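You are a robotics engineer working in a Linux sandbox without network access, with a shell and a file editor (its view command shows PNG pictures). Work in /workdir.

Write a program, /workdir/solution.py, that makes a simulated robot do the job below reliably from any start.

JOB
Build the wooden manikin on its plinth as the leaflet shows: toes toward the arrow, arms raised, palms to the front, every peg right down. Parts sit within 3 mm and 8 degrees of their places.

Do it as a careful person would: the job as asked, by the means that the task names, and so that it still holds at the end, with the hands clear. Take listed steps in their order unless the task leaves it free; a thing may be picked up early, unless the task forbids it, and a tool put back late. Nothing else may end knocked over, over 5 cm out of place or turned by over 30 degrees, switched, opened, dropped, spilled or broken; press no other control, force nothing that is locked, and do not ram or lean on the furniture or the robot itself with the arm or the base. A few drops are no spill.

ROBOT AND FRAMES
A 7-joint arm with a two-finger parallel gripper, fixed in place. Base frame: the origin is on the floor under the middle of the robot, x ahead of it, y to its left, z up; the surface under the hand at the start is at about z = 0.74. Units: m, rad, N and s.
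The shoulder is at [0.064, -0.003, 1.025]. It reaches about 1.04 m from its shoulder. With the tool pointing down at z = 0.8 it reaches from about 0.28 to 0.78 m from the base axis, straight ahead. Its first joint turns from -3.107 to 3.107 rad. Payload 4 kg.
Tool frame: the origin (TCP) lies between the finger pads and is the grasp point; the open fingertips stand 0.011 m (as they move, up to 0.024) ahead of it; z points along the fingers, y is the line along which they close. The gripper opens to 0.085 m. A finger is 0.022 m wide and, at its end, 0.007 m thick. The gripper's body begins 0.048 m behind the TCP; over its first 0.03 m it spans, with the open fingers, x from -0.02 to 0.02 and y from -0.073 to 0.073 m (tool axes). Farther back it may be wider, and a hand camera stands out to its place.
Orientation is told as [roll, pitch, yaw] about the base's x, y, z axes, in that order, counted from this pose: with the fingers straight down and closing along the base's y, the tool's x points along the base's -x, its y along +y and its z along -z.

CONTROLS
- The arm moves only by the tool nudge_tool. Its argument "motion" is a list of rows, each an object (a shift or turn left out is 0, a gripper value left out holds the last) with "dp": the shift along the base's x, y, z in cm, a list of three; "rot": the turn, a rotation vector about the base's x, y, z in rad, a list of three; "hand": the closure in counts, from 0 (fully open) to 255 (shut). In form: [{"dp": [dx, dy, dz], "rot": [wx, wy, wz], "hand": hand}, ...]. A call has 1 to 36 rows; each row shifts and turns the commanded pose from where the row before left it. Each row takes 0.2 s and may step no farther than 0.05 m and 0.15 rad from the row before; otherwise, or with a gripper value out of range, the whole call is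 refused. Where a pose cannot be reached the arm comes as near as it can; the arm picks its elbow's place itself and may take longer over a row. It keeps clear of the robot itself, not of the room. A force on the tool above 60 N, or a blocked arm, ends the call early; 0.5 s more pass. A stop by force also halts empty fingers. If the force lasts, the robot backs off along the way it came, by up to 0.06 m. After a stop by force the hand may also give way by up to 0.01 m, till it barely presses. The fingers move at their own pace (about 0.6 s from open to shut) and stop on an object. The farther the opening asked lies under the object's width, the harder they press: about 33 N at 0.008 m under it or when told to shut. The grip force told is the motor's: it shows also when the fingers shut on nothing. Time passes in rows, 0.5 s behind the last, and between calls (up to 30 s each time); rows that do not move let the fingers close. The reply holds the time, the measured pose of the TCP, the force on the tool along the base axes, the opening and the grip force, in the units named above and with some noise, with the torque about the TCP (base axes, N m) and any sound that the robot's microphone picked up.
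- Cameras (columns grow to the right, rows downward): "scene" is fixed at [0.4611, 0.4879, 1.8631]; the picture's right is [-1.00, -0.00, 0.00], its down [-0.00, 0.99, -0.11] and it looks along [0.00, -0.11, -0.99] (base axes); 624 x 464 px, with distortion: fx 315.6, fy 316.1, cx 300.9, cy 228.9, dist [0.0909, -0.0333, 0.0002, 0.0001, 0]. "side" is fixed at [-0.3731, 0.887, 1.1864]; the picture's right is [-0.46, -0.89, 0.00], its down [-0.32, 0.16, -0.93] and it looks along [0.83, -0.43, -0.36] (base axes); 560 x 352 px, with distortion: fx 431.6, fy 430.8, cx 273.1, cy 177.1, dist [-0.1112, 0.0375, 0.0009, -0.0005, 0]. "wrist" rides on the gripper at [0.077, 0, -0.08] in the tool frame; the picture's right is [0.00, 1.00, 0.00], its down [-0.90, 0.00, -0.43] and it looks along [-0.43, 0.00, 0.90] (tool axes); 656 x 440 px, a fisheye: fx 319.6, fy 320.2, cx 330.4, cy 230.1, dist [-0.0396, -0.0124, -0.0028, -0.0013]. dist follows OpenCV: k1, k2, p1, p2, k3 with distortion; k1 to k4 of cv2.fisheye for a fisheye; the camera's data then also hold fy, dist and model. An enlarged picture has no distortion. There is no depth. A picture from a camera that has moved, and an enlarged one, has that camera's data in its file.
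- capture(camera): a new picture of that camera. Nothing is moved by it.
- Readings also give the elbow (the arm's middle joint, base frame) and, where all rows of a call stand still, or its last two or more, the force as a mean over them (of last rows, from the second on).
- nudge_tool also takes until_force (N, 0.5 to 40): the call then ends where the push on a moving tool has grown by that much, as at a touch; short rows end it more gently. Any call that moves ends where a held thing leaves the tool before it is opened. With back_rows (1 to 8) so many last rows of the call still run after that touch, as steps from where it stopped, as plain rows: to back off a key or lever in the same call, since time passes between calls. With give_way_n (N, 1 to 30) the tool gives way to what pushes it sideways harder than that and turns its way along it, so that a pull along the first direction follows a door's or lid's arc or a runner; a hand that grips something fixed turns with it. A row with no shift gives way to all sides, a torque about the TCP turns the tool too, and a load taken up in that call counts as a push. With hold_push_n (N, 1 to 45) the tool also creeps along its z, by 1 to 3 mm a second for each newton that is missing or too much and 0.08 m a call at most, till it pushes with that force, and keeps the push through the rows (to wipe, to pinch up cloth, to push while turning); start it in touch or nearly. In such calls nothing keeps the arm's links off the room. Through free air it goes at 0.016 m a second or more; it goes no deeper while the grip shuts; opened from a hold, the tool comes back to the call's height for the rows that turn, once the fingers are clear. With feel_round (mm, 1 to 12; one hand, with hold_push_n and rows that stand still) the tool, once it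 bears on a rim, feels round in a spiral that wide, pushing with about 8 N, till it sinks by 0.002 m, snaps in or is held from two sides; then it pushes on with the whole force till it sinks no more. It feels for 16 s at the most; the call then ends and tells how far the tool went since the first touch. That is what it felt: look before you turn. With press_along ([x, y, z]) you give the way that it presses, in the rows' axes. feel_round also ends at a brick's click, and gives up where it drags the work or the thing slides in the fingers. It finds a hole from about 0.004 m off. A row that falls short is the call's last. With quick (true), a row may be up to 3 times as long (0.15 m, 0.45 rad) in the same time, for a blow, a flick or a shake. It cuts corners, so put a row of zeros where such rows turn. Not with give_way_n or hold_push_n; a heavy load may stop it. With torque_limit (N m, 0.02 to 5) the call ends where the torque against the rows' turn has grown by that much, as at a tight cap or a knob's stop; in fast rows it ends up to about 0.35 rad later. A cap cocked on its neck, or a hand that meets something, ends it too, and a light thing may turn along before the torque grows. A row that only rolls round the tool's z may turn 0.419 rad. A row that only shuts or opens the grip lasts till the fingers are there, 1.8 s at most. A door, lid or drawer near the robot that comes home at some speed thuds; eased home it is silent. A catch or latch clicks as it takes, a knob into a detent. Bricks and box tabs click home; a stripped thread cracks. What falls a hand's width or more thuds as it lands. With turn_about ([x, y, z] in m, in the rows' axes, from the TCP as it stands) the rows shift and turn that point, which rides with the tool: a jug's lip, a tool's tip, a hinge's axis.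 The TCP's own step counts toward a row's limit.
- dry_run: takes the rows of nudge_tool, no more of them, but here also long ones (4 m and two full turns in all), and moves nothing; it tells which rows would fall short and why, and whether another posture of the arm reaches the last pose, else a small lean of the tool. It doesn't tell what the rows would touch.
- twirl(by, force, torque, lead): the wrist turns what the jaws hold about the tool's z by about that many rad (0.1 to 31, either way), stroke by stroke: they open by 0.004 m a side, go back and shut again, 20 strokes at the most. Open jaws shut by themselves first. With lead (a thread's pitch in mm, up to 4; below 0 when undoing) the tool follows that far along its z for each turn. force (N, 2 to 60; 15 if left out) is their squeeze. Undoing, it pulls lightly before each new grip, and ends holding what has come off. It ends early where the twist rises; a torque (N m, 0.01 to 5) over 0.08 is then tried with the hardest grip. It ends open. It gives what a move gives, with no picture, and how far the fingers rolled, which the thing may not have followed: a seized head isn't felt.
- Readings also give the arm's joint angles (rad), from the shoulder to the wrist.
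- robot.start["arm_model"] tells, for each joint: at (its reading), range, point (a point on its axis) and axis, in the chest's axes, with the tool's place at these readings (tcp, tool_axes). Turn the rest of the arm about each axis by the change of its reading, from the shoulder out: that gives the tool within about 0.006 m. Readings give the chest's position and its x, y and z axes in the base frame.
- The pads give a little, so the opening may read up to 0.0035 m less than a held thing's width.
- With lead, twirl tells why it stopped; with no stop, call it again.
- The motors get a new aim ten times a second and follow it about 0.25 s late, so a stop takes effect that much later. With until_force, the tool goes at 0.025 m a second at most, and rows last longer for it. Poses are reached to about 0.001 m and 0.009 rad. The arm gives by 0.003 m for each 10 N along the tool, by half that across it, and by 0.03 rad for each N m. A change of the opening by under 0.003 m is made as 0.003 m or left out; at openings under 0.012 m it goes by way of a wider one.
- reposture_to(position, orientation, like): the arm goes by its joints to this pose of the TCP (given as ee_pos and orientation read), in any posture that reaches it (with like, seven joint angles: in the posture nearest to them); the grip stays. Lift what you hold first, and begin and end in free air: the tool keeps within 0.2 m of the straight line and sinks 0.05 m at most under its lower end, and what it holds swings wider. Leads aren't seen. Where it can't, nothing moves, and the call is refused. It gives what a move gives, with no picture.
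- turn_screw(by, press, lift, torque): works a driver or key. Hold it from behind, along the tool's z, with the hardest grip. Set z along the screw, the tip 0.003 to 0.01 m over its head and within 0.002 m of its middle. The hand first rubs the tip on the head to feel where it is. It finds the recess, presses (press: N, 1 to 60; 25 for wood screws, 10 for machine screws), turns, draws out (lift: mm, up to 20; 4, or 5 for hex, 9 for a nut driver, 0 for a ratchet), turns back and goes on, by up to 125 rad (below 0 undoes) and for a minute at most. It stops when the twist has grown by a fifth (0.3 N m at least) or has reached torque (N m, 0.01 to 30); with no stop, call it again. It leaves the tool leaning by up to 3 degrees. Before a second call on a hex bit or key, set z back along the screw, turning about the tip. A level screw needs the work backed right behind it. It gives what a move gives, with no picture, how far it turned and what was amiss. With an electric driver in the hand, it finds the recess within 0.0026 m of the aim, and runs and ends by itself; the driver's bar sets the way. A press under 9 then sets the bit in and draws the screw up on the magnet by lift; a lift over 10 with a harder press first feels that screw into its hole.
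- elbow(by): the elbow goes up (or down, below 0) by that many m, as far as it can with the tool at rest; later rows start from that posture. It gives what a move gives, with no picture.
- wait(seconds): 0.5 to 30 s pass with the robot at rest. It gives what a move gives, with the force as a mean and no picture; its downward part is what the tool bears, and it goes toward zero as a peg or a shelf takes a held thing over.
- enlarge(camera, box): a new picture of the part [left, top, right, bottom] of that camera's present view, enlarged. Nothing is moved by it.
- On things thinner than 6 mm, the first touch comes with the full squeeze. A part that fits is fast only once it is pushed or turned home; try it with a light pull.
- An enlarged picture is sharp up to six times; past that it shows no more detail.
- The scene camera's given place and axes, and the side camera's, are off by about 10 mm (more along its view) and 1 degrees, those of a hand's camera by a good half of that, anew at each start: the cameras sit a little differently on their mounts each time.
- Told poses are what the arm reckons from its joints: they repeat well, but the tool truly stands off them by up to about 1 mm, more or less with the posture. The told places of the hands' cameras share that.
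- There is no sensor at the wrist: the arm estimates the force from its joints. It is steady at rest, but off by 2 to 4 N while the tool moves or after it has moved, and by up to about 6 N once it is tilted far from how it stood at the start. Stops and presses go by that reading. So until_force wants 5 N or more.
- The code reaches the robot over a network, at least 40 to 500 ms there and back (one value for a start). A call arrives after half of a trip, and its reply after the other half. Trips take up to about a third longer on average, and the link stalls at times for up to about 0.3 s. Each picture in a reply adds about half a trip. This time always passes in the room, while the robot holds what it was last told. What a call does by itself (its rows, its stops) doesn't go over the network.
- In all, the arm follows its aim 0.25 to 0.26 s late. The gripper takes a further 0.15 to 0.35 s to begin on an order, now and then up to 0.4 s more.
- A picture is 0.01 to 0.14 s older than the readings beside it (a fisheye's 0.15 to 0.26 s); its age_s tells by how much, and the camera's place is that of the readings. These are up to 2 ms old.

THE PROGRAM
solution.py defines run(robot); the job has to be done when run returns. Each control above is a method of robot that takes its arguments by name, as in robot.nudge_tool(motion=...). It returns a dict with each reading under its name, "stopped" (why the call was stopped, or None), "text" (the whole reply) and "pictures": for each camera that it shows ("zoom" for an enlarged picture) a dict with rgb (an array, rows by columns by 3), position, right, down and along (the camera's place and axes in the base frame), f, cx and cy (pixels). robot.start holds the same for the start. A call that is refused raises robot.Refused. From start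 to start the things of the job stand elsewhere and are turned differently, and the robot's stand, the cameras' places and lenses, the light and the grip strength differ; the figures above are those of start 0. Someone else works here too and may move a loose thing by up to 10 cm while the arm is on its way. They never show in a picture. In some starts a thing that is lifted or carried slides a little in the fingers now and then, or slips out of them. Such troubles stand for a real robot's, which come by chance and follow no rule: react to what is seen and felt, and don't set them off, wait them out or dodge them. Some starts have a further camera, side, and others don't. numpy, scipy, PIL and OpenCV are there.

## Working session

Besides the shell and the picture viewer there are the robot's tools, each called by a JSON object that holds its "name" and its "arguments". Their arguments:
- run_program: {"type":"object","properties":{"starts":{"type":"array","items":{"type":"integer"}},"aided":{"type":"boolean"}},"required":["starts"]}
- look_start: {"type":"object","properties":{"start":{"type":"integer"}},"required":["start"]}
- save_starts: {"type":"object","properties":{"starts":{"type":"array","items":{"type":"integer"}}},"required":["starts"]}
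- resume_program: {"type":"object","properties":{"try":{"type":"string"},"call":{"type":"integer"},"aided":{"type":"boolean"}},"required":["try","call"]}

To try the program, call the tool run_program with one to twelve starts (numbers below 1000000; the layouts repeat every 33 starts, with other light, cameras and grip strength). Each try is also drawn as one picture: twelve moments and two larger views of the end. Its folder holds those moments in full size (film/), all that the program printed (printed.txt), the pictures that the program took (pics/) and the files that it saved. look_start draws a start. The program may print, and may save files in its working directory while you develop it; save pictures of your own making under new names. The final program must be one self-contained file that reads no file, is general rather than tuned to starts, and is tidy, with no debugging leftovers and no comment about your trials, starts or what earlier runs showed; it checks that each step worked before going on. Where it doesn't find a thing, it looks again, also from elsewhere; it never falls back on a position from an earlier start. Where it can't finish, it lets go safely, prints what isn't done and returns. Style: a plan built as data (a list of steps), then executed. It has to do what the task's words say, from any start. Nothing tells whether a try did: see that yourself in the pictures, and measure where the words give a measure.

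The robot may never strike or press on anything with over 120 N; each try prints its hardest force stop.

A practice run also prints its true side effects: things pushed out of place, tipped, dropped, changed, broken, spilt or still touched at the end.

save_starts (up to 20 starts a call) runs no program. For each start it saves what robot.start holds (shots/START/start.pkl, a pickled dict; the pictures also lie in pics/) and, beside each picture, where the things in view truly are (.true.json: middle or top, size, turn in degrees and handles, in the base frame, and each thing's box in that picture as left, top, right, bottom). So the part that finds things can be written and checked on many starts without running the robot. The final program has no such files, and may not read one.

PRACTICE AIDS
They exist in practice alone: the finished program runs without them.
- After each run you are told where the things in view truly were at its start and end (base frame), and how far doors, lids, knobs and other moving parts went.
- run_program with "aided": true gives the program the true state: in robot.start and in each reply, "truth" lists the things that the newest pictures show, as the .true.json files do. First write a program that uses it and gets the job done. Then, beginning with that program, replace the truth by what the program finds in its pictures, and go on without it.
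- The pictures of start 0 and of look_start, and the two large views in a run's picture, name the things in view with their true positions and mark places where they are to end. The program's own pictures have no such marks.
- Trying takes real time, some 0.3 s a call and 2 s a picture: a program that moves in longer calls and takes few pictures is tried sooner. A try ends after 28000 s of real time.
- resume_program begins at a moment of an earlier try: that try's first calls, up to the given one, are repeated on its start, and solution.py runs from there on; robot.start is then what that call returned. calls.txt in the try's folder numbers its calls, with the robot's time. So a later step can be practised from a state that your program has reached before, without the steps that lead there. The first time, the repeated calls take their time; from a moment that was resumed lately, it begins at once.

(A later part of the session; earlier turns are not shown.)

```bash
cd /workdir; cat dev/src/35_finding.py
```

```text
# ---------------------------------------------------------------- finding things

def plane_grid(middle, half, cell, z):
    """Points on a level square or rectangle, as rows by columns; x grows along a row."""
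    xs, ys = (c + np.arange(-round(h / cell), round(h / cell) + 1) * cell for c, h in zip(middle, np.broadcast_to(half, 2)))
    return np.dstack([*np.meshgrid(xs, ys), np.full((len(ys), len(xs)), z)])


def disc(radius):
    return cv2.getStructuringElement(cv2.MORPH_ELLIPSE, (2 * radius + 1,) * 2)


def outer_rectangle(points):
    """The corners of the least rectangle around some points, seen from above."""
    if len(points) < 4:
        raise Trouble('the table is not in sight')
    return cv2.boxPoints(cv2.minAreaRect(points[:, :2].astype(np.float32))).astype(float)


def table_outline(picture):
    """The corners of the table's top, from a fixed camera's picture."""
    grid = plane_grid((0.3, 0), 1.3, 0.01, TABLE)
    at = project(picture, apply(inverse(told_pose(picture)), grid))
    bare = sample(table_map(cv2.GaussianBlur(picture['rgb'], (0, 0), 1)), at) > 0.5
    bare = cv2.morphologyEx(bare.astype(np.uint8), cv2.MORPH_OPEN, disc(2))
    labels = ndimage.label(cv2.dilate(bare, disc(8)))[0] * bare
    return outer_rectangle(grid[labels == 1 + np.bincount(labels.ravel(), minlength=2)[1:].argmax()])


class Survey:
    """What wide pictures from several places agree on, over a grid along the table's sides."""

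    CELL = 3 * MM

    def __init__(self, room, corners, views):
        across, along = sorted(corners[1:3] - corners[:2], key=np.linalg.norm)
        middle = corners.mean(0)
        self.frame = flat_pose(*middle, 0, heading(across * np.sign(across @ middle)))
        self.grid = apply(self.frame, plane_grid((0, 0), np.linalg.norm([across, along], axis=1) / 2 + 0.04, self.CELL, TABLE))
        self.room, self.views = room, views
        self.top = room.inside(self.grid) > 0

    def looks(self, points, maps, backed=False):
        """What each view's map shows at some points; nan where it tells nothing."""
        found = []
        for view, image in zip(self.views, maps):
            values = sample(np.where(view.unknown(self.room.parts()), np.nan, image), view.pixels(points), np.nan)
            told = np.linalg.norm(points - view.eye, axis=-1) < 0.75
            if backed:
                told[told] = self.room.backed(view.eye, points[told])
            found.append(np.where(told, values, np.nan))
        return np.array(found)

    def covered(self, height=0.0):
        """For each cell, 0 if a view sees the bare table through it at a height, 1 if none does, else nan."""
        return 1 - np.fmax.reduce(self.looks(self.grid + Z * height, [table_map(view.rgb) for view in self.views]))

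    def table(self):
        """The corners of the table's top."""
        found = cv2.morphologyEx((self.covered() < 0.5).astype(np.uint8), cv2.MORPH_OPEN, disc(4))
        return outer_rectangle(self.grid[found > 0])

    def rectangle(self, filled, size, angles, open_back=False):
        """The pose of the rectangle that is best filled and has an empty border, and how well."""
        best = (-np.inf, None)
        inner = np.round(np.array(size) / self.CELL / 2).astype(int) * 2 + 1
        stencil = np.full(inner[::-1] + 10, -1.0, np.float32)
        stencil[5:-5, 5:-5] = 1
        if open_back:
            stencil[:, -5:] = 0
        stencil = np.where(stencil > 0, 1 / (stencil > 0).sum(), stencil / (stencil < 0).sum())
        reach = int(np.hypot(*stencil.shape) / 2) + 1
        for angle in angles:
            warp = cv2.getRotationMatrix2D((stencil.shape[1] // 2, stencil.shape[0] // 2), -angle / DEG, 1)
            warp[:, 2] += reach - np.array(stencil.shape[::-1]) // 2
            scores = cv2.filter2D(filled.astype(np.float32), -1, cv2.warpAffine(stencil, warp, (2 * reach + 1,) * 2),
                                  borderType=cv2.BORDER_CONSTANT)
            cell = np.unravel_index(scores.argmax(), scores.shape)
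            if scores[cell] > best[0]:
                best = (scores[cell], flat_pose(*self.grid[cell][:2], TABLE, heading(self.frame[:3, 0]) + angle))
        return best[::-1]

    def plinth(self):
        wood = self.looks(self.grid + Z * PLINTH_HEIGHT, [wood_map(view.rgb) for view in self.views])
        filled = np.nansum(wood, 0) / np.maximum(np.isfinite(wood).sum(0), 2) * self.top
        place, score = self.rectangle(filled, np.ptp(PLINTH.corners, axis=0)[:2], np.arange(0, 180, 4) * DEG)
        if score < 0.45:
            raise Trouble('the plinth is not in sight')
        return Part(PLINTH, shifted(place, Z * PLINTH_HEIGHT))

    def leaflet(self):
        """The corners of the leaflet's stand, which is the one wide thing on the table."""
        filled = np.nan_to_num(self.covered(), nan=0.3) * self.top
        found = [self.rectangle(filled * (apply(inverse(self.frame), self.grid)[..., 0] * np.cos(way) > -0.05),
                                (0.15, 0.43), way + np.arange(-30, 31, 1.5) * DEG, True) for way in (0, np.pi)]
        place, score = max(found, key=lambda f: f[1])
        log('leaflet', [round(float(f[1]), 2) for f in found], place[:2, 3], heading(place[:3, 0]) / DEG)  # dev
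        return apply(place @ flat_pose(-0.075, 0, 0), LEAFLET) if score > 0.35 else None

    def under(self, solids):
        """The cells under some convex solids, given by their corners."""
        mask = np.zeros(self.top.shape, np.uint8)
        for corners in solids:
            cells = apply(inverse(self.frame), corners)[:, :2] / self.CELL + np.array(mask.shape[::-1]) // 2
            cv2.fillConvexPoly(mask, cv2.convexHull(np.round(cells).astype(np.int32)), 1)
        return mask > 0

    def trays(self):
        """The trays; where the pictures tell nothing, they stay as they were known."""
        room, trays = self.room, []
        filled = self.covered(TRAY_HEIGHT - 2 * MM)
        filled = np.where(np.isnan(filled), self.under(tray.pieces[0] for tray in room.trays), filled) * self.top
        filled[self.under(solid for solid in (room.plinth.pieces[0], room.leaflet) if solid is not None)] = 0
        while len(trays) < len(TRAYS):
            kinds = [kind for kind in TRAYS if all(tray.kind is not kind for tray in trays)]
            found = [self.rectangle(filled, np.ptp(kind.corners, axis=0)[:2], np.arange(0, 180, 2) * DEG) for kind in kinds]
            kind, (place, score) = max(zip(kinds, found), key=lambda f: f[1][1])
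            if score < 0.4:
                break
            tray = Part(kind, shifted(place, Z * (room.table - TABLE + TRAY_HEIGHT)))
            trays.append(fit(tray, self.views, room.parts(), (2,) * 6, slack((0.01, 0.01, 3), (5, 5, 0.01))))
            log('  ', kind.name, '%.2f' % score, trays[-1].middle * 1e3, (trays[-1].middle - tray.middle) * 1e3)  # dev
            filled[self.under(tray.pieces)] = 0
        return trays

    def wood(self, points=None):
        """Of some points, else of all over the table, those where unknown wood seems to be, and how sure each is."""
        if points is None:
            points = np.vstack([self.grid[self.top] + Z * height for height in np.arange(4, 60, 6) * MM])
        wood = np.minimum(1.2 * self.looks(points, [view.wood for view in self.views], True), 1)
        agreed = np.nansum(wood, 0) / np.maximum(np.isfinite(wood).sum(0) + 0.4, 2.4)
        return points[agreed > 0.5], agreed[agreed > 0.5] ** 4


def heaps(points, shares, known, tried):
    """The middles and weights of the heaps of wood that neither a known part nor a tried place accounts for."""
    free = np.ones(len(points), bool)
    for part in known:
        free &= cKDTree(part.skin).query(points, distance_upper_bound=0.01)[0] > 0.007
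    for spot in tried:
        free &= np.linalg.norm((points - spot)[:, :2], axis=1) > 0.024
    points, shares, found = points[free], shares[free], []
    while len(points) and len(found) < 30:
        tree = cKDTree(points[:, :2])
        seeds = thinned(points[:, :2], 0.008)
        weight = [shares[near].sum() for near in tree.query_ball_point(seeds, 0.018)]
        if max(weight) < 2:
            break
        middle = seeds[np.argmax(weight)]
        for _ in range(3):
            near = tree.query_ball_point(middle, 0.025)
            middle = np.average(points[near, :2], 0, shares[near])
        found.append((np.r_[middle, TABLE + 0.024], max(weight)))
        far = np.linalg.norm(points[:, :2] - middle, axis=1) > 0.03
        points, shares = points[far], shares[far]
    return found


def likely_poses(kind, every_way):
    ups = [Z] + [up for up in kind.lies if up[2] < 0.999]
    if every_way:
        ups = [turn(Z * b) @ turn(Y * a) @ Z for a in np.arange(22, 170, 22) * DEG
               for b in np.arange(0, 2 * np.pi / kind.ways ** (2 if kind.ways == 4 else 1), 0.42 / np.sin(a))]
    for up in ups:
        span = 2 * np.pi / (kind.ways ** (4 if kind.ways == 4 else 1) if abs(up[2]) > 0.999 else 1)
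        yield [(up, yaw) for yaw in np.arange(0, span, 15 * DEG)]


def identify(spot, views, room, kinds, every_way):
    """The part near a spot that best accounts for the wood in some pictures, and its support."""
    cell, z, size, play = 1.5 * MM, TABLE + 0.02, 56, 20
    grid, known = plane_grid(spot[:2], (size + play) * cell, cell, z), room.things()
    evidence = [sample(np.where(view.unknown(room.parts()), 0, 2 * view.wood - 1).astype(np.float32), view.pixels(grid))
                for view in views]
    evidence = [np.where(room.backed(view.eye, grid), wood, np.minimum(wood, 0)) for view, wood in zip(views, evidence)]
    slants = [(spot - view.eye)[:2] / (view.eye[2] - z) / cell for view in views]

    def scores(part):
        maps = []
        for view, wood in zip(views, evidence):
            shade = np.zeros((2 * size + 1,) * 2, np.uint8)
            for piece in part.pieces:
                flat = view.eye[:2] + (piece - view.eye)[:, :2] * (z - view.eye[2]) / (piece[:, 2:] - view.eye[2])
                cv2.fillConvexPoly(shade, cv2.convexHull((((flat - spot[:2]) / cell + size) * 8).astype(np.int32)), 1, shift=3)
            x, y, w, h = cv2.boundingRect(shade)
            maps.append(cv2.matchTemplate(wood[y:y + h + 2 * play, x:x + w + 2 * play],
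                                          shade[y:y + h, x:x + w].astype(np.float32), cv2.TM_CCORR)
                        if w else np.zeros((2 * play + 1,) * 2))
        return maps

    guesses = []
    for kind in kinds:
        for family in likely_poses(kind, every_way):
            found = []
            for up, yaw in family:
                part = Part(kind, kind.resting(up, yaw, *spot[:2]))
                maps = scores(part)
                for rise in (0, 6.5 * MM, TRAY_HEIGHT):
                    total = sum(np.roll(m, -np.round(slant * rise)[::-1].astype(int), (0, 1)) for m, slant in zip(maps, slants))
                    row, column = np.unravel_index(total.argmax(), total.shape)
                    found.append((total.max(), yaw, shifted(part.pose, ((column - play) * cell, (row - play) * cell, rise))))
            first = max(found, key=lambda f: f[0])
            other = max(found, key=lambda f: f[0] - 1e6 * (abs(wrapped(f[1] - first[1])) < 1.0))
            lowest = max(found[::3], key=lambda f: f[0])
            guesses += [(f[0], Part(kind, f[2])) for f in {id(f): f for f in (first, other, lowest)}.values()]
    guesses.sort(key=lambda guess: -guess[0])
    best = (0, None, 0)
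    for score, guess in guesses[:16]:
        if score < max(0.6 * guesses[0][0], 40):
            break
        part = fit(guess, views, known, WIDE[2:], slack(30, 20))
        share = support(part, views, known)
        merit = sum(m[play, play] for m in scores(part)) * share ** 2
        if merit > best[0] and abs(part.skin[:, 2].min() - TABLE - 0.012) < 0.018:
            best = (merit, part, share)
    return best[1:]


def arrow_forward(plinth, views):
    """The plinth turned so that its arrow lies where the pictures show something white."""
    patch = ARROW.mean(0) + (ARROW - ARROW.mean(0)) * 0.4

    def whiteness(T):
        spot, beside = (apply(T, patch + X * x) for x in (0, 0.03))
        return np.median([np.log((sample(view.rgb, view.pixels(spot))[..., 2].mean() + 10)
                                 / (sample(view.rgb, view.pixels(beside))[..., 2].mean() + 10)) for view in views])

    log('arrow', whiteness(plinth.pose), whiteness(plinth.pose @ flat_pose(0, 0, 0, np.pi)))  # dev
    return Part(PLINTH, max(plinth.pose, plinth.pose @ flat_pose(0, 0, 0, np.pi), key=whiteness))


class Finder:
    """Fills the room's picture of what stands where, and mends it when things have moved."""

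    SURE = 0.6

    def __init__(self, robot, eyes, wanted):
        self.eyes, self.arm, self.room, self.wanted = eyes, eyes.arm, eyes.room, wanted
        self.corners = table_outline(robot.start['pictures']['scene'])
        self.sightings = []
        self.surveys = 0

    def missing(self):
        """The kinds of the parts whose places are not known."""
        found = [part.kind for part in (*self.room.parts(), self.arm.held) if part]
        return [kind for kind in KINDS if found.count(kind) < self.wanted.count(kind)]

    def wide_views(self):
        """Pictures from two arcs over the table, each time from somewhat other places."""
        across = min(self.corners[1:3] - self.corners[:2], key=np.linalg.norm)
        ahead = heading(across * np.sign(across @ self.corners.mean(0)))
        aside = (0, 13, -13)[self.surveys % 3]
        stations = [(0.56, a + aside, 0.1) for a in (-54, -27, 0, 27, 54)] + [(0.42, a + aside, -0.1) for a in (45, 15, -15, -45)]
        side = np.sign(wrapped(heading(self.arm.tool[:3, 3]) - ahead)) or 1
        self.surveys += 1
        views, cloud = [], self.room.cloud()
        for radius, angle, lean in stations:
            out = turn(Z * (ahead - side * angle * DEG)) @ X
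            for height in (1.17, 1.23, 1.29):
                eye = out * radius + Z * height
                tool = self.eyes.aimed(eye, eye - Z + out * lean, out)
                if self.arm.linkage.solve(tool)[1][0] > 0 and self.room.gap(tool, self.arm.shape(), cloud) > 0.02:
                    self.arm.travel(tool)
                    views.append(self.eyes.wide())
                    break
        return views

    def find_plinth(self, survey):
        """Finds the plinth, and on it how the camera sits."""
        self.room.plinth, plinth = None, survey.plinth()
        views = self.eyes.look_around(plinth.middle, 0.23, 7, distances=(0.36, 0.2), rolls=(0, 1.5, 1.5, 0, -1.5, -1.5, 0))
        errors = calibrate([(plinth, views)], self.arm.errors, np.repeat((20, 14, 9, 6, 3, 2, 2, 1.5, 1, 0.6), 2))
        keep('plinth', (plinth.pose, views))  # dev
        log('plinth', plinth.pose[:3, 3] * 1e3, 'support %.2f' % support(plinth, views), errors * 1e3)  # dev
        if support(plinth, views) < 0.35:
            raise Trouble('the plinth is not where it seemed to be')
        self.arm.errors = errors
        self.room.plinth = arrow_forward(plinth, views)
        self.room.table = plinth.pose[2, 3] - PLINTH_HEIGHT
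        self.sightings = [(self.room.plinth, views)]

    def map_table(self, views):
        """Finds the table's edges and the leaflet."""
        for view in views:
            view.correct(self.arm.errors)
        self.room.edges = ConvexHull(Survey(self.room, self.corners, views).table()).equations
        survey = Survey(self.room, self.corners, views)
        self.room.leaflet = survey.leaflet()
        self.room.unknown_height = 0.09
        return survey

    def examine(self, spot):
        """Looks closely at a place, and notes the missing part that is there, if one is."""
        views = self.eyes.look_around(spot, 0.14, 3)
        for again in (False, True):
            part, share = identify(spot, views, self.room, self.missing(), False)
            if part and share < 0.72:
                part, share = max((part, share), identify(part.middle, views, self.room, self.missing(), True), key=lambda f: f[1])
            log('   spot', spot[:2] * 1e3, *((part.kind.name, part.middle * 1e3, '%.2f' % share) if part else ()))  # dev
            if not part or share < 0.3 or (share > self.SURE and np.linalg.norm((part.middle - spot)[:2]) < 0.03) or again:
                break
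            spot = part.middle
            views += self.eyes.look_around(spot, 0.14, 2, views)
        if not part or share < (self.SURE if len(views) <= 3 else 0.5):
            keep('miss', (spot, views))  # dev
            return None
        others = self.room.things()
        for _ in range(3):
            part, lead = squared(fit(part, views, others, FINE), views, others)
            if lead > 3.5:
                break
            views += self.eyes.look_around(part.pose[:3, 3], 0.09, 2, views, 0.95, (0.2,))
        log('        lead %.1f' % lead, 'tilt %.0f' % (np.arccos(part.pose[2, 2]) / DEG))  # dev
        self.room.loose.append(part)
        if self.sightings:
            self.sightings.append((part, views))
            self.arm.errors = calibrate(self.sightings, self.arm.errors, (1.5, 1, 0.6))
        return part

    def search(self, survey):
        """Finds the trays in a survey, and looks at its heaps of wood until no part is missing."""
        self.room.trays = survey.trays()
        for view in survey.views:
            self.room.mark_wood(view)
        points, tried = None, []
        while self.missing() and len(tried) < 20:
            points, shares = survey.wood(points)
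            found = heaps(points, shares, self.room.parts(), tried)
            if not found:
                break
            plinth = PLINTH.faces[0] @ inverse(shifted(self.room.plinth.pose, Z * 0.014))
            spot = min(found, key=lambda f: np.linalg.norm(f[0] - self.arm.tool[:3, 3]) + 12 / f[1]
                       + 2 * (beyond(plinth, f[0]) < 5 * MM))[0]
            log('  heap', [int(f[1]) for f in found if f[0] is spot])  # dev
            if not self.examine(spot):
                tried.append(spot)

    def explore(self):
        """Finds the table, the plinth, the trays and all parts."""
        for _ in range(3):
            try:
                views = self.wide_views()
                keep('wide', (self.corners, views))  # dev
                if not self.room.plinth:
                    self.find_plinth(self.map_table(views))
                self.search(self.map_table(views))
            except Trouble as trouble:
                print('While looking around,', trouble)
                log('explore trouble', trouble)  # dev
            if not self.missing():
                break
        if not self.room.plinth:
            raise Trouble('the plinth was not found')
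        self.arm.errors = calibrate(self.sightings, self.arm.errors, (1.5, 1, 0.6, 0.6, 0.5))
        self.room.table = self.room.plinth.pose[2, 3] - PLINTH_HEIGHT
        keep('sight', self.sightings)  # dev
        self.sightings = None
        self.room.unknown_height = 0.0

    def find_again(self, kind):
        """Looks for a part that is not where it was: first around that place, then over the whole table."""
        near = np.r_[self.room.last_seen.get(kind, self.room.plinth.middle)[:2], TABLE]
        for k in range(4):
            views = self.wide_views() if k % 2 else self.eyes.look_around(near, None, 4 + k, distances=(0.33,))
            keep('again', (self.corners, views))  # dev
            self.search(Survey(self.room, self.corners, views))
            if kind not in self.missing():
                return
        raise Trouble(f'a {kind.name} is not to be found')

    def follow_plinth(self):
        """Checks where the plinth stands; if it has been moved, the figure has gone with it."""
        room, before = self.room, self.room.plinth
        level = slack((0.2, 0.2, 5), (10, 10, 0.2))
        views = self.eyes.look_around(before.middle, 0.23, 2, distances=(0.3,))
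        seen = fit(before, views, room.things(before), (2, 2, 2, 1.5, 1, 0.6), level)
        log('   plinth', (seen.middle - before.middle) * 1e3, '%.2f' % support(seen, views, room.things(before)))  # dev
        if support(seen, views, room.things(before)) < 0.35:
            room.unknown_height = max(part.skin[:, 2].max() for part in (before, *room.built.values())) - room.table
            try:
                room.plinth = None
                seen = Survey(room, self.corners, self.wide_views()).plinth()
                views = self.eyes.look_around(seen.middle, 0.26, 3, distances=(max(0.3, room.unknown_height + 0.17),))
                seen = fit(Part(PLINTH, shifted(seen.pose, Z * (room.table - TABLE))), views, (), WIDE, level)
            finally:
                room.plinth, room.unknown_height = before, 0.0
            if support(seen, views) < 0.3:
                raise Trouble('the plinth is not to be found')
            seen = arrow_forward(seen, views)
        motion = seen.pose @ inverse(before.pose)
        for part in (before, *room.built.values()):
            part.pose = motion @ part.pose
```

```bash
cd /workdir; cat dev/src/40_plan.py; cat dev/devhead.py
```

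```text
# ---------------------------------------------------------------- choosing grips

STANDOFF, LIFT = 0.05, 0.045      # how far the empty hand goes straight along its fingers, and a part straight up
OPEN_BY = 6.5 * MM                # how much wider than a part the fingers open


def backed_off(tools, distance=STANDOFF):
    return tools @ flat_pose(0, 0, -distance)


def raised(tools, height=LIFT):
    return flat_pose(0, 0, height) @ tools


def hanging(point):
    """The tool pointing down at a point, with its camera on the side away from the robot."""
    return pose(turn(Z * (heading(point) + np.pi)) @ DOWN, point)


@lru_cache(maxsize=None)
def grip_table(kind):
    """All grips on a kind of part: the tool's poses in the part's frame, the widths and the costs."""
    poses, widths, costs = [], [], []
    for point, line, cost in kind.grips:
        along = np.arange(-0.07, 0.07, 0.0001)
        inside = along[np.min([beyond(planes, point + np.outer(along, line)) for planes in kind.faces], 0) < 0]
        middle, width = point + line * (inside[0] + inside[-1]) / 2, inside[-1] - inside[0]
        down = unit(np.cross(line, np.cross(line, Z if abs(line[2]) < 0.9 else Y)))
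        for y, angle in itertools.product((line, -line), np.arange(24) * np.pi / 12):
            z = turn(line * angle) @ down
            R = np.c_[np.cross(y, z), y, z]
            for bite, aside in itertools.product((4, 7, 12), (-6.5, 0, 6.5)):
                poses.append(pose(R, middle - R @ (aside * MM, 0, fingertip(width) - bite * MM)))
                widths.append(width)
                costs.append(cost + {4: 0.45, 7: 0.12, 12: 0}[bite] + 0.3 * (aside != 0))
    return np.array(poses), np.array(widths), np.array(costs)


@lru_cache(maxsize=None)
def grip_fits(kind, k):
    """Whether the fingers meet the part where the grip means them to, and nowhere else."""
    poses, widths, _ = grip_table(kind)
    return Shape(widths[k] + 1.6 * MM).gap(apply(inverse(poses[k]), kind.skin)) > 0


class Site:
    """A pose of a part, with what each grip costs there: for taking the part, or for leaving it."""

    def __init__(self, room, kind, T, cloud, final=False):
        self.room, self.kind, self.pose, self.cloud, self.final = room, kind, T, cloud, final
        self.risk = 3.0 if T[2, 2] > 0.99 else 2.0      # the cost of putting the part down here; on its peg it may topple
        self.surcharges = {}

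    @cached_property
    def costs(self):
        grips, widths, _ = grip_table(self.kind)
        return self.rough_costs(self.pose @ grips, widths)

    def rough_costs(self, tools, widths, leeway=0.0):
        """Costs from reach, tilt and the table alone; inf where a grip is out of the question."""
        tilt = np.arccos(np.clip(-tools[:, 2, 2], -1, 1))
        costs = np.where(tilt < 78 * DEG + 150 * leeway, 0.5 * (tilt / (60 * DEG)) ** 2, np.inf)
        for width in np.unique(widths.round(3)):
            those = np.flatnonzero((widths.round(3) == width) & np.isfinite(costs))
            height = np.minimum(Shape(width).lowest(tools[those]), Shape(min(width + OPEN_BY, FULL_OPENING)).lowest(tools[those]))
            costs[those] += self.nearness(height + leeway - min(self.room.table, apply(self.pose, self.kind.corners)[:, 2].min()))
        those = np.flatnonzero(np.isfinite(costs))
        if len(those):
            margin = np.min([self.room.linkage.solve(T)[1] for T in (tools[those], backed_off(tools[those]), raised(tools[those]))], 0)
            costs[those] += np.where(margin > 0.02 - 30 * leeway, 1.5 * np.maximum(0.3 - margin, 0), np.inf)
        if self.final:
            sight = unit(tools[:, :3] @ (0.077, 0, -0.08, 1) - self.pose[:3, 3])
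            slant = np.arccos(sight[:, 2]) / DEG
            costs += np.maximum(slant - 35, 0) / 30 + np.maximum(14 - slant, 0) / 60
            if not self.kind.sockets:   # only its peg shows how it lies in the fingers
                costs += np.maximum(33 - slant, 0) / 12
        return costs

    @staticmethod
    def nearness(gap):
        return np.where(gap > 1.2 * MM, 0.7 * np.clip(1 - gap / (5 * MM), 0, 1), np.inf)

    def surcharge(self, tool, width, leeway=0.0):
        """What the nearness of other things adds to a grip's cost."""
        shut, wide = Shape(width), Shape(min(width + OPEN_BY, FULL_OPENING))
        gap = np.inf
        for T, shape in ((tool, wide), (raised(tool, 0.02), shut), (raised(tool), shut),
                         (backed_off(tool, 0.022), wide), (backed_off(tool), wide)):
            gap = min(gap, shape.gap(apply(inverse(T), self.cloud)) + leeway, self.room.forearm_gap(T, self.cloud))
            if gap < 1.2 * MM:
                break
        return float(self.nearness(gap))

    def extra(self, k):
        if k not in self.surcharges:
            grips, widths, _ = grip_table(self.kind)
            self.surcharges[k] = self.surcharge(self.pose @ grips[k], widths[k]) if grip_fits(self.kind, k) else np.inf
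        return self.surcharges[k]

    def cost_as_held(self, held, width):
        """What it costs to leave a part here as it lies in the fingers; this may come closer to things than a plan."""
        tool = self.pose @ inverse(held.pose)
        cost = self.rough_costs(tool[None], np.array([width]), 1 * MM)[0]
        return cost + self.surcharge(tool, width, 1 * MM) if cost < np.inf else cost


@dataclass
class Move:
    cost: float
    grip: np.ndarray      # the tool's pose in the part's frame
    width: float
    target: Site


class Planner:
    def __init__(self, room):
        self.room = room

    def goal_sites(self, kind, goal, without=None):
        cloud = self.room.cloud(apply(goal, kind.middle), without)
        return [Site(self.room, kind, goal @ T, cloud, True) for T in kind.turns]

    def best_move(self, source, targets, onward, limit=np.inf):
        """The cheapest way to carry a part from a site to one of some others, each with a cost to go on from it."""
        grips, widths, own = grip_table(source.kind)
        usable = np.flatnonzero(own + source.costs < limit)
        costs = np.array([target.costs[usable] + more for target, more in zip(targets, onward)]) + (own + source.costs)[usable]
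        best, open_ways = None, np.argwhere(costs < limit)
        for j, i in open_ways[np.argsort(costs[costs < limit])]:
            cost, k = costs[j, i], usable[i]
            if cost >= limit:
                break
            if cost + source.extra(k) < limit and cost + source.extra(k) + targets[j].extra(k) < limit:
                best = Move(cost + source.extra(k) + targets[j].extra(k), grips[k], widths[k], targets[j])
                limit = best.cost - 0.05
        return best

    def free_places(self, near, without=None, count=2):
        """Places on the table with room around them, in easy reach."""
        grid = plane_grid((0.3, 0), 0.7, 0.015, TABLE).reshape(-1, 3)
        radius = np.linalg.norm(grid[:, :2], axis=1)
        grid = grid[(radius > 0.36) & (radius < 0.74) & (grid[:, 0] > 0.15) & (self.room.inside(grid) > 0.07)]
        room_around = cKDTree(self.room.cloud(without=without)[:, :2]).query(grid[:, :2])[0]
        merit = (np.minimum(room_around, 0.1) - 0.05 * np.linalg.norm(grid - near, axis=1)
                 - 0.15 * np.abs(np.linalg.norm(grid[:, :2], axis=1) - 0.55)
                 - 0.4 * np.maximum(0.22 - np.linalg.norm(grid - self.room.plinth.middle, axis=1), 0)
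                 - (room_around < 0.05))
        places = []
        for _ in range(count):
            places.append(grid[merit.argmax()])
            merit -= np.linalg.norm(grid - places[-1], axis=1) < 0.15
        return places

    def sites(self, kind, ups, place, without=None):
        """The poses of a part on the table at a place, with each of some directions of its own pointing up."""
        cloud = self.room.cloud(place, without)
        return [Site(self.room, kind, raised(kind.resting(up, yaw, *place[:2]), self.room.table - TABLE), cloud)
                for up in ups for yaw in np.arange(8) * np.pi / 4]

    def next_move(self, part, goal):
        """The next thing to do with a loose part: into its place if that goes well, else to a better rest."""
        kind, source = part.kind, Site(self.room, part.kind, part.pose, self.room.cloud(part.middle, part))
        goals = self.goal_sites(kind, goal, part)
        best = self.best_move(source, goals, np.zeros(len(goals)))
        if best and best.cost < 3.2 or not self.best_move(source, [source], [0]):
            return best
        ups = list(kind.rests)
        if max(up @ part.pose[2, :3] for up in ups) < np.cos(8 * DEG):
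            ups.append(kind.steady[np.argmax(kind.steady @ part.pose[2, :3])])
        places = self.free_places(part.middle, part)
        for place in places:
            rests = self.sites(kind, ups, place, part)
            targets, onward = goals, np.zeros(len(goals))
            for _ in range(4):
                moves = [self.best_move(rest, targets, onward) for rest in rests]
                targets = goals + rests
                onward = np.r_[np.zeros(len(goals)),
                               [move.cost + rest.risk if move else np.inf for rest, move in zip(rests, moves)]]
                best = self.best_move(source, targets, onward, best.cost if best else np.inf) or best
                if best:
                    return best
        return self.tumble(source, self.sites(kind, thinned(unit(self.room.chance.normal(size=(99, 3))), 0.8), places[0], part))

    def tumble(self, source, sites):
        """A last resort: the part is turned as nearly upright as a grip allows, and then left to settle as it may."""
        return self.best_move(source, sites, [15 - 4 * site.pose[2, 2] for site in sites])

    def rest_for(self, held, width, near):
        """Where and how to put down a part as it lies in the fingers."""
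        places = self.free_places(near)
        rests = [rest for place in places for rest in self.sites(held.kind, held.kind.rests, place)]
        costs = [rest.cost_as_held(held, width) + rest.risk for rest in rests]
        if min(costs) < np.inf:
            return rests[np.argmin(costs)]
        tool = hanging(places[0])
        tool = raised(tool, self.room.table - Shape(min(width + OPEN_BY, FULL_OPENING), held).lowest(tool))
        return Site(self.room, held.kind, tool @ held.pose, rests[0].cloud)

    def pressing_pose(self, part):
        """The pose in which the shut fingertips rest on a built part, right above its peg."""
        top = part.kind.corners[np.hypot(*part.kind.corners[:, :2].T) < 0.01, 2].max()
        cloud, shape = self.room.cloud(part.middle, part), Shape(0.0)
        tools = np.array([backed_off(pose(turn(Z * side) @ turn(Y * tilt) @ turn(Z * roll) @ DOWN, apply(part.pose, Z * top)), fingertip(0.0))
                          for tilt, side, roll in itertools.product((0, 0.25), *[np.arange(8) * np.pi / 4] * 2)])
        merits = [min(self.room.gap(raised(tool, -4 * MM), shape, cloud), 0.015, margin / 20) - 0.1 * tool[2, 2]
                  for tool, margin in zip(tools, self.room.linkage.solve(tools)[1])]
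        return tools[np.argmax(merits)]
import sys as _sys, pickle as _pickle, time as _time
_LOG = [None]
_CLOCK = [None]
def log(*a):
    np.set_printoptions(precision=2, suppress=True, linewidth=200)
    t = '%4.0f' % _CLOCK[0].reply['t'] if _CLOCK[0] else ''
    if _LOG[0]: print(t, *a, file=_LOG[0], flush=True)
_KEPT = []
def _pack(x):
    if isinstance(x, View):
        return ('View', dict(x.lens), cv2.imencode('.jpg', x.raw, [1, 97])[1], vars(x.posture), x.errors)
    if isinstance(x, Part): return ('Part', x.kind.name, x.pose)
    if isinstance(x, dict): return {k: _pack(v) for k, v in x.items()}
    if isinstance(x, (list, tuple)): return [_pack(y) for y in x]
    return x
def unpack(x):
    if isinstance(x, tuple) and x[0] == 'View':
        p = Posture.__new__(Posture)
        if len(x) == 6: vars(p).update(told=x[3], opening=x[4], motions=np.zeros((6, 5))); e = np.r_[turn_vector(x[5][:3, :3]), x[5][:3, 3], np.zeros(5)]
        else: vars(p).update(x[3]); e = x[4]
        return View(dict(x[1], rgb=cv2.imdecode(x[2], 1)), p, e)
    if isinstance(x, tuple): return Part(next(k for k in (PLINTH, *KINDS, *TRAYS) if k.name == x[1]), x[2])
    if isinstance(x, dict): return {k: unpack(v) for k, v in x.items()}
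    if isinstance(x, list): return [unpack(y) for y in x]
    return x
def keep(name, x):
    if _LOG[0] is None or _LOG[0] is _sys.stdout: return
    _KEPT.append(name)
    _pickle.dump(_pack(x), open('k%03d_%s.pkl' % (len(_KEPT), name), 'wb'))
```

```bash
cd /workdir; cat dev/src/50_job.py
```

```text
# ---------------------------------------------------------------- the job

@dataclass(frozen=True)
class Step:
    name: str
    kind: Kind
    sockets: tuple        # (the name of a part, the number of its socket) for each peg
    turn: float = 0.0     # about the vertical, from the plinth


# The leaflet's order; it leaves free which side of a pair comes first.
PLAN = [
    Step('right foot', FOOT, (('plinth', 0),)),
    Step('left foot', FOOT, (('plinth', 1),)),
    Step('right shin', SHIN, (('right foot', 0),)),
    Step('left shin', SHIN, (('left foot', 0),)),
    Step('right thigh', THIGH, (('right shin', 0),)),
    Step('left thigh', THIGH, (('left shin', 0),)),
    Step('hips', HIPS, (('right thigh', 0), ('left thigh', 0))),
    Step('chest', CHEST, (('hips', 0),)),
    Step('head', HEAD, (('chest', 0),)),
    Step('right upper arm', UPPER_ARM, (('chest', 1),), np.pi),
    Step('left upper arm', UPPER_ARM, (('chest', 2),)),
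    Step('right forearm', FOREARM, (('right upper arm', 0),)),
    Step('left forearm', FOREARM, (('left upper arm', 0),)),
    Step('right hand', HAND, (('right forearm', 0),)),
    Step('left hand', HAND, (('left forearm', 0),)),
]

# Where a peg tries for its socket: mm away from the camera, and sideways.
SEARCH = [(0, 0), (0, 0), (1, 0), (-1, 0), (0, 1), (0, -1), (2, 0), (-2, 0)]
CLEAR = PEG + 3 * MM      # how high over its place a part is lined up
SEATED = 1.0 * MM         # a part that stands no higher than this is right down
PATIENCE = 8              # tries in a row without a step forward


class Hand:
    """Takes, holds and puts down parts."""

    def __init__(self, eyes, finder):
        self.eyes, self.finder, self.arm, self.room = eyes, finder, eyes.arm, eyes.room

    def look_again(self, part):
        """Corrects a loose part's pose by a close picture."""
        views, others = [self.eyes.close_up(part.middle, 2.6 * part.kind.radius)], self.room.things(part)
        seen = fit(part, views, others, NEAR, slack((2, 2, 3), (2, 2, 0.5)))
        share = support(seen, views, others)
        log('   at pick', (seen.middle - part.middle) * 1e3, difference(seen.pose, part.pose)[0] / DEG, '%.2f' % share)  # dev
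        if share < 0.5:
            keep('gone', (part, views))  # dev
            self.room.lose(part)
            raise Trouble(f'a {part.kind.name} is not where it was')
        part.pose = seen.pose

    def take(self, part, move):
        arm, tip = self.arm, Z * fingertip(move.width)
        arm.open_to(move.width + OPEN_BY)
        arm.travel(backed_off(part.pose @ move.grip))
        self.look_again(part)
        tool = part.pose @ move.grip
        arm.settle(backed_off(tool), tip)
        blocked = arm.straight(tool, 0.005, until_force=7)
        if not blocked:
            arm.settle(tool, tip)
            log('   open %.1f' % (arm.opening * 1e3 - move.width * 1e3), (apply(arm.tool, tip) - apply(tool, tip)) * 1e3)  # dev
            arm.open_to(0.0)
        log('   closed %.1f for %.1f' % (arm.opening * 1e3, move.width * 1e3), arm.force, arm.reply['grasp_force'])  # dev
        if blocked or abs(arm.opening - move.width + 0.5 * MM) > 3.5 * MM:
            self.room.lose(part)
            arm.open_to(max(arm.opening, move.width) + OPEN_BY)
            arm.straight(backed_off(arm.tool), 0.01)
            raise Trouble(f'the fingers did not close on the {part.kind.name}')
        self.room.loose.remove(part)
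        held = inverse(arm.tool) @ part.pose
        arm.held = Part(part.kind, shifted(held, -Y * apply(held @ move.grip, tip)[1]))
        arm.nudge([row(Z * 0.003)] * 5 + [row(Z * 0.01)] * 3)

    def picture(self, rested=False):
        return self.eyes.close_up(self.arm.load.middle, 2.3 * self.arm.held.kind.radius + 0.012, rested)

    def seek(self, views):
        """Where the held part is seen: as it was thought to lie, close to that, and wherever it may have slid to.

        Each of the three comes with its merit.
        """
        tool, before, others = self.arm.tool, self.arm.load, self.room.things()
        pads = apply(tool, Z * (fingertip(self.arm.opening) - 0.01))

        def rated(part):
            return support(part, views, others) + 0.15 * socket_support(part, views, others), part

        def fitted(swing, shift, reaches, turns, shifts):
            start = Part(before.kind, moved(before.pose, np.r_[tool[:3, 1] * swing * DEG, shift], pads))
            stiffness = slack(turns, shifts, tool[:3, :3])
            return rated(fit(start, views, others, reaches, stiffness, apply(inverse(before.pose), pads), sockets=True))

        found = [fitted(0, 0 * Z, NEAR[1:], (2, 3, 3), 0.5)]
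        found += [fitted(swing, 0 * Z, NEAR, (2.5, 8, 4), (4, 0.6, 4)) for swing in (0, -6, 6, -13, 13, -21, 21)]
        if max(merit for merit, _ in found) < 0.62:
            found += [fitted(swing, shift, WIDE[1:], (5, 15, 6), (8, 1, 8)) for swing in np.arange(-5, 6) * 11
                      for shift in (0 * Z, -0.008 * Z, 0.008 * tool[:3, 2])]
        for m, p in (rated(before), found[0], max(found, key=lambda f: f[0])): log('      seek', (apply(p.pose, apply(inverse(before.pose), pads)) - pads) @ tool[:3, :3] * 1e3, difference(p.pose, before.pose)[0] @ tool[:3, :3] / DEG, '%.2f' % m)  # dev
        return rated(before), found[0], max(found, key=lambda f: f[0])

    def measure(self, views):
        """Finds how the part lies in the fingers; tells whether it was seen well."""
        views = [view.carried_to(self.arm.tool) for view in views]
        _, close, best = self.seek(views)
        merit, part = best if best[0] > close[0] + 0.06 else close
        if merit < 0.65 or merit > close[0]: keep('held', (part, views, self.arm.load))  # dev
        if merit > 0.4:
            turned_part, lead = squared(part, views, self.room.things(), 6 * DEG)
            self.arm.held = Part(part.kind, inverse(self.arm.tool) @ (turned_part if lead > 1 else part).pose)
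        return merit > 0.4

    def has_slid(self, view):
        """Tells whether the part has clearly slid in the fingers, and if so notes how it lies now."""
        (unmoved, before), _, (merit, part) = self.seek([view])
        slide = np.linalg.norm(np.cross(part.skin - before.skin, unit(part.skin - view.eye)), axis=1).max()
        log('   slid? %.1f mm, %.2f -> %.2f' % (slide * 1e3, unmoved, merit))  # dev
        if slide < 1 * MM or merit < max(unmoved + 0.17, 0.55):
            return False
        self.arm.held = Part(part.kind, inverse(self.arm.tool) @ part.pose)
        return True

    def let_go(self):
        """Opens the fingers and draws them back; gives the part."""
        arm, part = self.arm, self.arm.load
        arm.held = None
        arm.open_to(arm.opening + OPEN_BY)
        arm.straight(backed_off(arm.tool), 0.005)
        return part

    def put_down(self, rest=None):
        """Sets the held part on the table, at a site if it can, and looks how it lies."""
        arm = self.arm
        for _ in range(2):
            self.measure([self.picture()])
            if not rest or rest.cost_as_held(arm.held, arm.opening) == np.inf:
                rest = Planner(self.room).rest_for(arm.held, arm.opening, arm.tool[:3, 3])
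            tool = rest.pose @ inverse(arm.held.pose)
            arm.travel(raised(tool))
        if not arm.straight(raised(tool, 0.005), 0.005, until_force=6):
            arm.settle(raised(tool, 0.005), arm.held.middle)
            arm.slide(-Z * 0.007, 0.001, until_force=5)
        part = self.let_go()
        self.room.lose(part)
        self.finder.examine(part.middle)


class Builder:
    """Works through the plan."""

    def __init__(self, robot):
        self.room = Room(Linkage(robot.start))
        self.arm = Arm(robot, self.room)
        _CLOCK[0] = self.arm  # dev
        self.eyes = Eyes(robot, self.arm)
        self.finder = Finder(robot, self.eyes, [step.kind for step in PLAN])
        self.hand = Hand(self.eyes, self.finder)
        self.under_way = None           # the step whose part is being carried
        self.aim = None                 # the pose that it is carried to

    # ------------------------------------------------------------ the figure

    def parents(self, step):
        return [self.room.plinth if name == 'plinth' else self.room.built[name] for name, _ in step.sockets]

    def mouths(self, step):
        return np.array([apply(part.pose, part.kind.sockets[k]) for part, (_, k) in zip(self.parents(step), step.sockets)])

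    def goal(self, step):
        """Where a step's part belongs, by where the parts under it are."""
        mouths = self.mouths(step)
        yaw = heading(mouths[1] - mouths[0]) if len(mouths) > 1 else heading(self.room.plinth.pose[:3, 0]) + step.turn
        return flat_pose(*mouths.mean(0), yaw)

    def measure_parents(self, step, views):
        """Corrects the poses of the parts under a step; tells whether they were seen well."""
        for part in self.parents(step):
            others = self.room.things(part)
            stiffness = slack((0.2, 0.2, 1) if part.kind is PLINTH else (0.7, 0.7, 1.5), (1.5, 1.5, 0.3))
            seen = fit(part, views, others, NEAR, stiffness)
            share = support(seen, views, others)
            log('   socket', part.kind.name, (seen.middle - part.middle) * 1e3, difference(seen.pose, part.pose)[0] / DEG, '%.2f' % share)  # dev
            if share < 0.35:
                keep('socket', (part, views))  # dev
                return False
            part.pose = seen.pose
        return True

    def inspect(self, step):
        """Measures how a built part sits; gives how far it stands above its place."""
        part, views = self.room.built[step.name], []
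        for _ in range(3):
            views += self.eyes.look_around(part.middle - Z * 0.01, 0.13, 2, views, best_slant=0.9, distances=(0.22,))
            self.measure_parents(step, views)
            goal, others = self.goal(step), self.room.things(part)
            found = [fit(Part(part.kind, raised(goal, height * MM)), views, others, NEAR,
                         slack((2 + height, 2 + height, 3), (0.7, 0.7, 3)), 0 * Z) for height in (0, 3, 6, 9)]
            seen = max(found, key=lambda p: support(p, views, others))
            spin, shift = difference(seen.pose, goal)
            log('   SITS', step.name, shift * 1e3, spin / DEG, '%.2f' % support(seen, views, others))  # dev
            keep('sits', (step.name, seen, views))  # dev
            if support(seen, views, others) > 0.5 and np.linalg.norm(shift[:2]) < 2.5 * MM:
                part.pose = seen.pose
                return shift[2]
        self.room.lose(part)
        raise Trouble(f'the {step.name} is not in its place')

    def press(self, part, proud):
        """Presses a part down with the shut fingertips."""
        self.arm.open_to(0.0)
        tool = Planner(self.room).pressing_pose(part)
        self.arm.travel(raised(tool, 0.025))
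        self.arm.settle(raised(tool, 0.005), Z * fingertip(0.0))
        self.arm.slide(-Z * (proud + 0.01), 0.001, until_force=8)
        log('   pressed', (self.arm.tool - tool)[:3, 3] * 1e3, self.arm.force)  # dev
        self.arm.slide(Z * (proud + 0.03), 0.005)

    def make_sure(self, step):
        """Sees to it that a built part is right down."""
        for _ in range(3):
            proud = self.inspect(step)
            if proud < SEATED:
                return
            self.press(self.room.built[step.name], proud)
        if self.inspect(step) > 2 * SEATED:
            self.room.loose.append(self.room.built.pop(step.name))
            raise Trouble(f'the {step.name} does not go down')

    def review(self):
        """Checks the plinth, and the topmost parts, which show that those under them are in place too."""
        self.finder.follow_plinth()
        for step in reversed(PLAN):
            bearing = {name for other in PLAN if other.name in self.room.built for name, _ in other.sockets}
            if step.name in self.room.built and step.name not in bearing:
                self.make_sure(step)

    # ------------------------------------------------------------ pegs into sockets

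    def tool_for(self, step):
        """The best pose of the tool that has the held part in its place."""
        held = self.arm.held
        sites = Planner(self.room).goal_sites(step.kind, self.goal(step))
        costs = [site.cost_as_held(held, self.arm.opening) + np.linalg.norm(difference(site.pose, self.aim)[0]) * 2 for site in sites]
        if min(costs) == np.inf:
            raise Trouble(f'the {step.name} cannot be set in as it lies in the fingers')
        self.aim = sites[np.argmin(costs)].pose
        return self.aim @ inverse(held.pose)

    def spying_poses(self, step):
        """Two poses above the goal from which the camera sees past the held part to the sockets."""
        arm, shape, cloud = self.arm, self.arm.shape(), self.room.cloud(self.mouths(step).mean(0))
        tool = self.tool_for(step)
        rim = np.vstack([mouth + turned([(-4 * MM, 9 * MM)])[::2] for mouth in self.mouths(step)])
        solids = gripper(arm.opening)[1][:7] + [planes @ inverse(arm.held.pose) for planes in arm.held.kind.faces]
        shifts, merits = [], []
        for shift in itertools.product(*[np.arange(-2, 3) * 0.015] * 2, (0.028, 0.045)):
            T = shifted(tool, shift)
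            if arm.linkage.solve(T)[1][0] > 0 and self.room.gap(T, shape, cloud) > 4 * MM:
                hidden = np.any([crosses(planes, self.eyes.mount[:3, 3], apply(inverse(T), rim)) for planes in solids], 0)
                shifts.append(shift)
                merits.append(-hidden.mean() - 3 * np.linalg.norm(shift))
        if not shifts:
            raise Trouble(f'there is no room above the place of the {step.name}')
        shifts, sight = np.array(shifts), unit(rim.mean(0) - apply(tool, self.eyes.mount[:3, 3]))
        last = shifts[np.argmax(merits)]
        first = shifts[np.argmax(merits + 8 * np.minimum(np.linalg.norm(np.cross(shifts - last, sight), axis=1), 0.05))]
        return shifted(tool, first), shifted(tool, last)

    def take_aim(self, step):
        """Measures the held part and its sockets from right above them, and brings its peg close to them."""
        sockets, held = [], []
        for tool in self.spying_poses(step):
            self.arm.travel(tool)
            if step.kind is FOOT:
                sockets.append(self.eyes.close_up(self.room.plinth.middle, 0.19))
            else:
                sockets.append(self.eyes.close_up(self.mouths(step).mean(0) - Z * 0.012, 0.1))
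            held.append(self.hand.picture(True))
        keep('aim', (step.name, self.parents(step), sockets, held, self.arm.load, self.room.things()))  # dev
        if not self.hand.measure(held) and not self.hand.measure(held[1:]):
            raise Trouble(f'the {step.name} is not seen well in the fingers')
        for view in sockets:
            view.hiding = [Part(step.kind, view.tool @ self.arm.held.pose)]
        if not self.measure_parents(step, sockets):
            raise Trouble(f'the place of the {step.name} is not seen where it was')
        self.arm.travel(raised(self.tool_for(step), 0.024))
        self.arm.straight(raised(self.tool_for(step), CLEAR), 0.005, until_force=6)

    def line_up(self, step, height, offset):
        """Brings the held part upright to a height over its place, and so far beside it; gives a last picture of it."""
        for _ in range(5):
            view, tool = self.hand.picture(), self.tool_for(step)
            away = unit((self.aim[:3, 3] - view.eye) * (1, 1, 0))
            tool = shifted(tool, Z * height + (offset[0] * away + offset[1] * np.cross(Z, away)) * MM)
            if not self.arm.trim(tool, apply(self.arm.held.pose, -Z * PEG)):
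                tip = apply(self.arm.held.pose, -Z * PEG); log('   lined up', _, (apply(self.arm.tool, tip) - apply(tool, tip)) * 1e3, difference(self.arm.tool, tool)[0] / DEG)  # dev
                keep('over', (step.name, self.room.things(), view, self.arm.load))  # dev
                return view
        log('   not lined up')  # dev
        return self.hand.picture()

    def miss(self, step):
        """How far the held part is from its place."""
        return self.arm.load.pose[:3, 3] - self.goal(step)[:3, 3]

    def push_home(self, step):
        """Pushes the lined-up part down, easing it where it sticks; tells whether it went in."""
        for force, enough in ((6, 2 * MM), (8, 3.5 * MM), (10, 5.5 * MM)):
            base = self.arm.force  # dev
            self.arm.slide(-Z * (self.miss(step)[2] + 2.5 * MM), 0.001, until_force=force)
            log('   down to %.1f' % (self.miss(step)[2] * 1e3), self.arm.force - base)  # dev
            view = self.hand.picture()
            self.hand.has_slid(view)
            keep('down', (step.name, self.room.things(), view, self.arm.load))  # dev
            miss = self.miss(step)
            log('   miss', miss * 1e3)  # dev
            if np.linalg.norm(miss[:2]) > 3 * MM or miss[2] > 7.5 * MM or self.arm.load.pose[2, 2] < np.cos(9 * DEG):
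                return False
            if miss[2] < enough:
                return True
            self.line_up(step, miss[2] + 1 * MM, (0, 0))
        return False

    def insert(self, step):
        """Brings the held part over its sockets, pushes it home and lets go."""
        measured = None
        for k, offset in enumerate(SEARCH):
            if k == 1 or self.arm.held is not measured:
                self.take_aim(step)
                if self.hand.has_slid(self.line_up(step, CLEAR, offset)):
                    self.arm.slide(Z * 0.01, 0.005)
                    self.take_aim(step)
                measured = self.arm.held
            self.line_up(step, CLEAR, offset)
            if self.push_home(step):
                self.under_way, self.room.built[step.name] = None, Part(step.kind, self.goal(step))
                self.hand.let_go()
                return
            self.arm.slide(Z * (CLEAR - self.miss(step)[2]), 0.002)
        raise Trouble(f'the {step.name} does not find its socket')

    # ------------------------------------------------------------ the course of the work

    def pending(self):
        return [step for step in PLAN if step.name not in self.room.built]

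    def choose(self, steps):
        """Which of some like steps to take first, with which part and move, so that the other one stays easy too."""
        parts = [part for part in self.room.loose if part.kind is steps[0].kind]
        options = []
        for step, part in itertools.product(steps, parts):
            move = Planner(self.room).next_move(part, self.goal(step))
            if move:
                planner = Planner(self.room.after(step.name, part, self.goal(step)))
                later = [planner.next_move(other, self.goal(last))
                         for last, other in itertools.product(steps, parts) if last is not step and other is not part]
                options.append((move.cost + sum(m.cost if m else 20 for m in later), step, part, move))
        if not options:
            raise Trouble(f'there is no way to take a {steps[0].kind.name}')
        return min(options, key=lambda option: option[0])[1:]

    def advance(self):
        """Builds the next part in, or brings it to where it can be taken better."""
        steps = [step for step in self.pending() if step.kind is self.pending()[0].kind]
        if all(part.kind is not steps[0].kind for part in self.room.loose):
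            self.finder.find_again(steps[0].kind)
        step, part, move = self.choose(steps)
        log('==', step.name, 'cost %.2f' % move.cost, 'final' if move.target.final else 'rest %.0f' % (np.arccos(move.target.pose[2, 2]) / DEG), 'w %.1f' % (move.width * 1e3), 'tilts %.0f %.0f' % tuple(np.arccos(-(T @ move.grip)[2, 2]) / DEG for T in (part.pose, move.target.pose)), 'tcp', move.grip[:3, 3] * 1e3)  # dev
        self.hand.take(part, move)
        if move.target.final:
            self.under_way, self.aim = step, move.target.pose
            self.insert(step)
            self.make_sure(step)
        else:
            self.hand.put_down(move.target)

    def recover(self):
        """After trouble: frees the hand, and checks the figure. A part that slipped over its place may be in it."""
        step, self.under_way = self.under_way, None
        self.arm.slide(Z * 0.025, 0.005, until_force=8)
        if self.arm.held:
            self.hand.put_down()
        elif step and np.linalg.norm(self.room.last_seen[step.kind] - self.goal(step)[:3, 3]) < 0.075:
            self.room.built[step.name] = Part(step.kind, self.goal(step))
        self.review()

    def build(self):
        self.arm.slide(Z * max(0.0, 1.07 - self.arm.tool[2, 3]))
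        self.finder.explore()
        keep('room', dict(table=self.room.table, edges=self.room.edges, leaflet=self.room.leaflet, trays=self.room.trays, plinth=self.room.plinth, loose=self.room.loose, errors=self.arm.errors))  # dev
        log('explored; missing', [k.name for k in self.finder.missing()], 'surveys', self.finder.surveys, self.arm.errors * 1e3)  # dev
        best, tries, troubled = 0, 0, False
        while tries < PATIENCE:
            try:
                if troubled:
                    self.recover()
                elif not self.pending():
                    self.review()
                troubled = False
                if not self.pending():
                    return
                self.advance()
            except Trouble as trouble:
                print('Trouble:', trouble)
                log('TROUBLE', trouble)  # dev
                troubled = True
            best, tries = (len(self.room.built), 0) if len(self.room.built) > best else (best, tries + 1)
        raise Trouble('there were too many tries in vain')

    def withdraw(self):
        """Lets go of what is held, and takes the hand well away from the figure."""
        if self.arm.held:
            self.hand.put_down()
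        if self.room.plinth:
            side = heading(self.room.plinth.middle)
            self.arm.travel(hanging(turn(Z * (side - np.copysign(0.7, side))) @ (0.5, 0, 1.1)))


def run(robot):
    _LOG[0] = _LOG[0] or open('log.txt', 'w')  # dev
    builder = Builder(robot)
    for phase in (builder.build, builder.withdraw):
        try:
            phase()
        except Trouble as trouble:
            print('Given up:', trouble)
    left = [step.name for step in builder.pending()]
    print('Not done: ' + ', '.join(left) if left else 'The manikin is built.')
    log('END', left, 'cpu %.0f' % _time.process_time())  # dev
```

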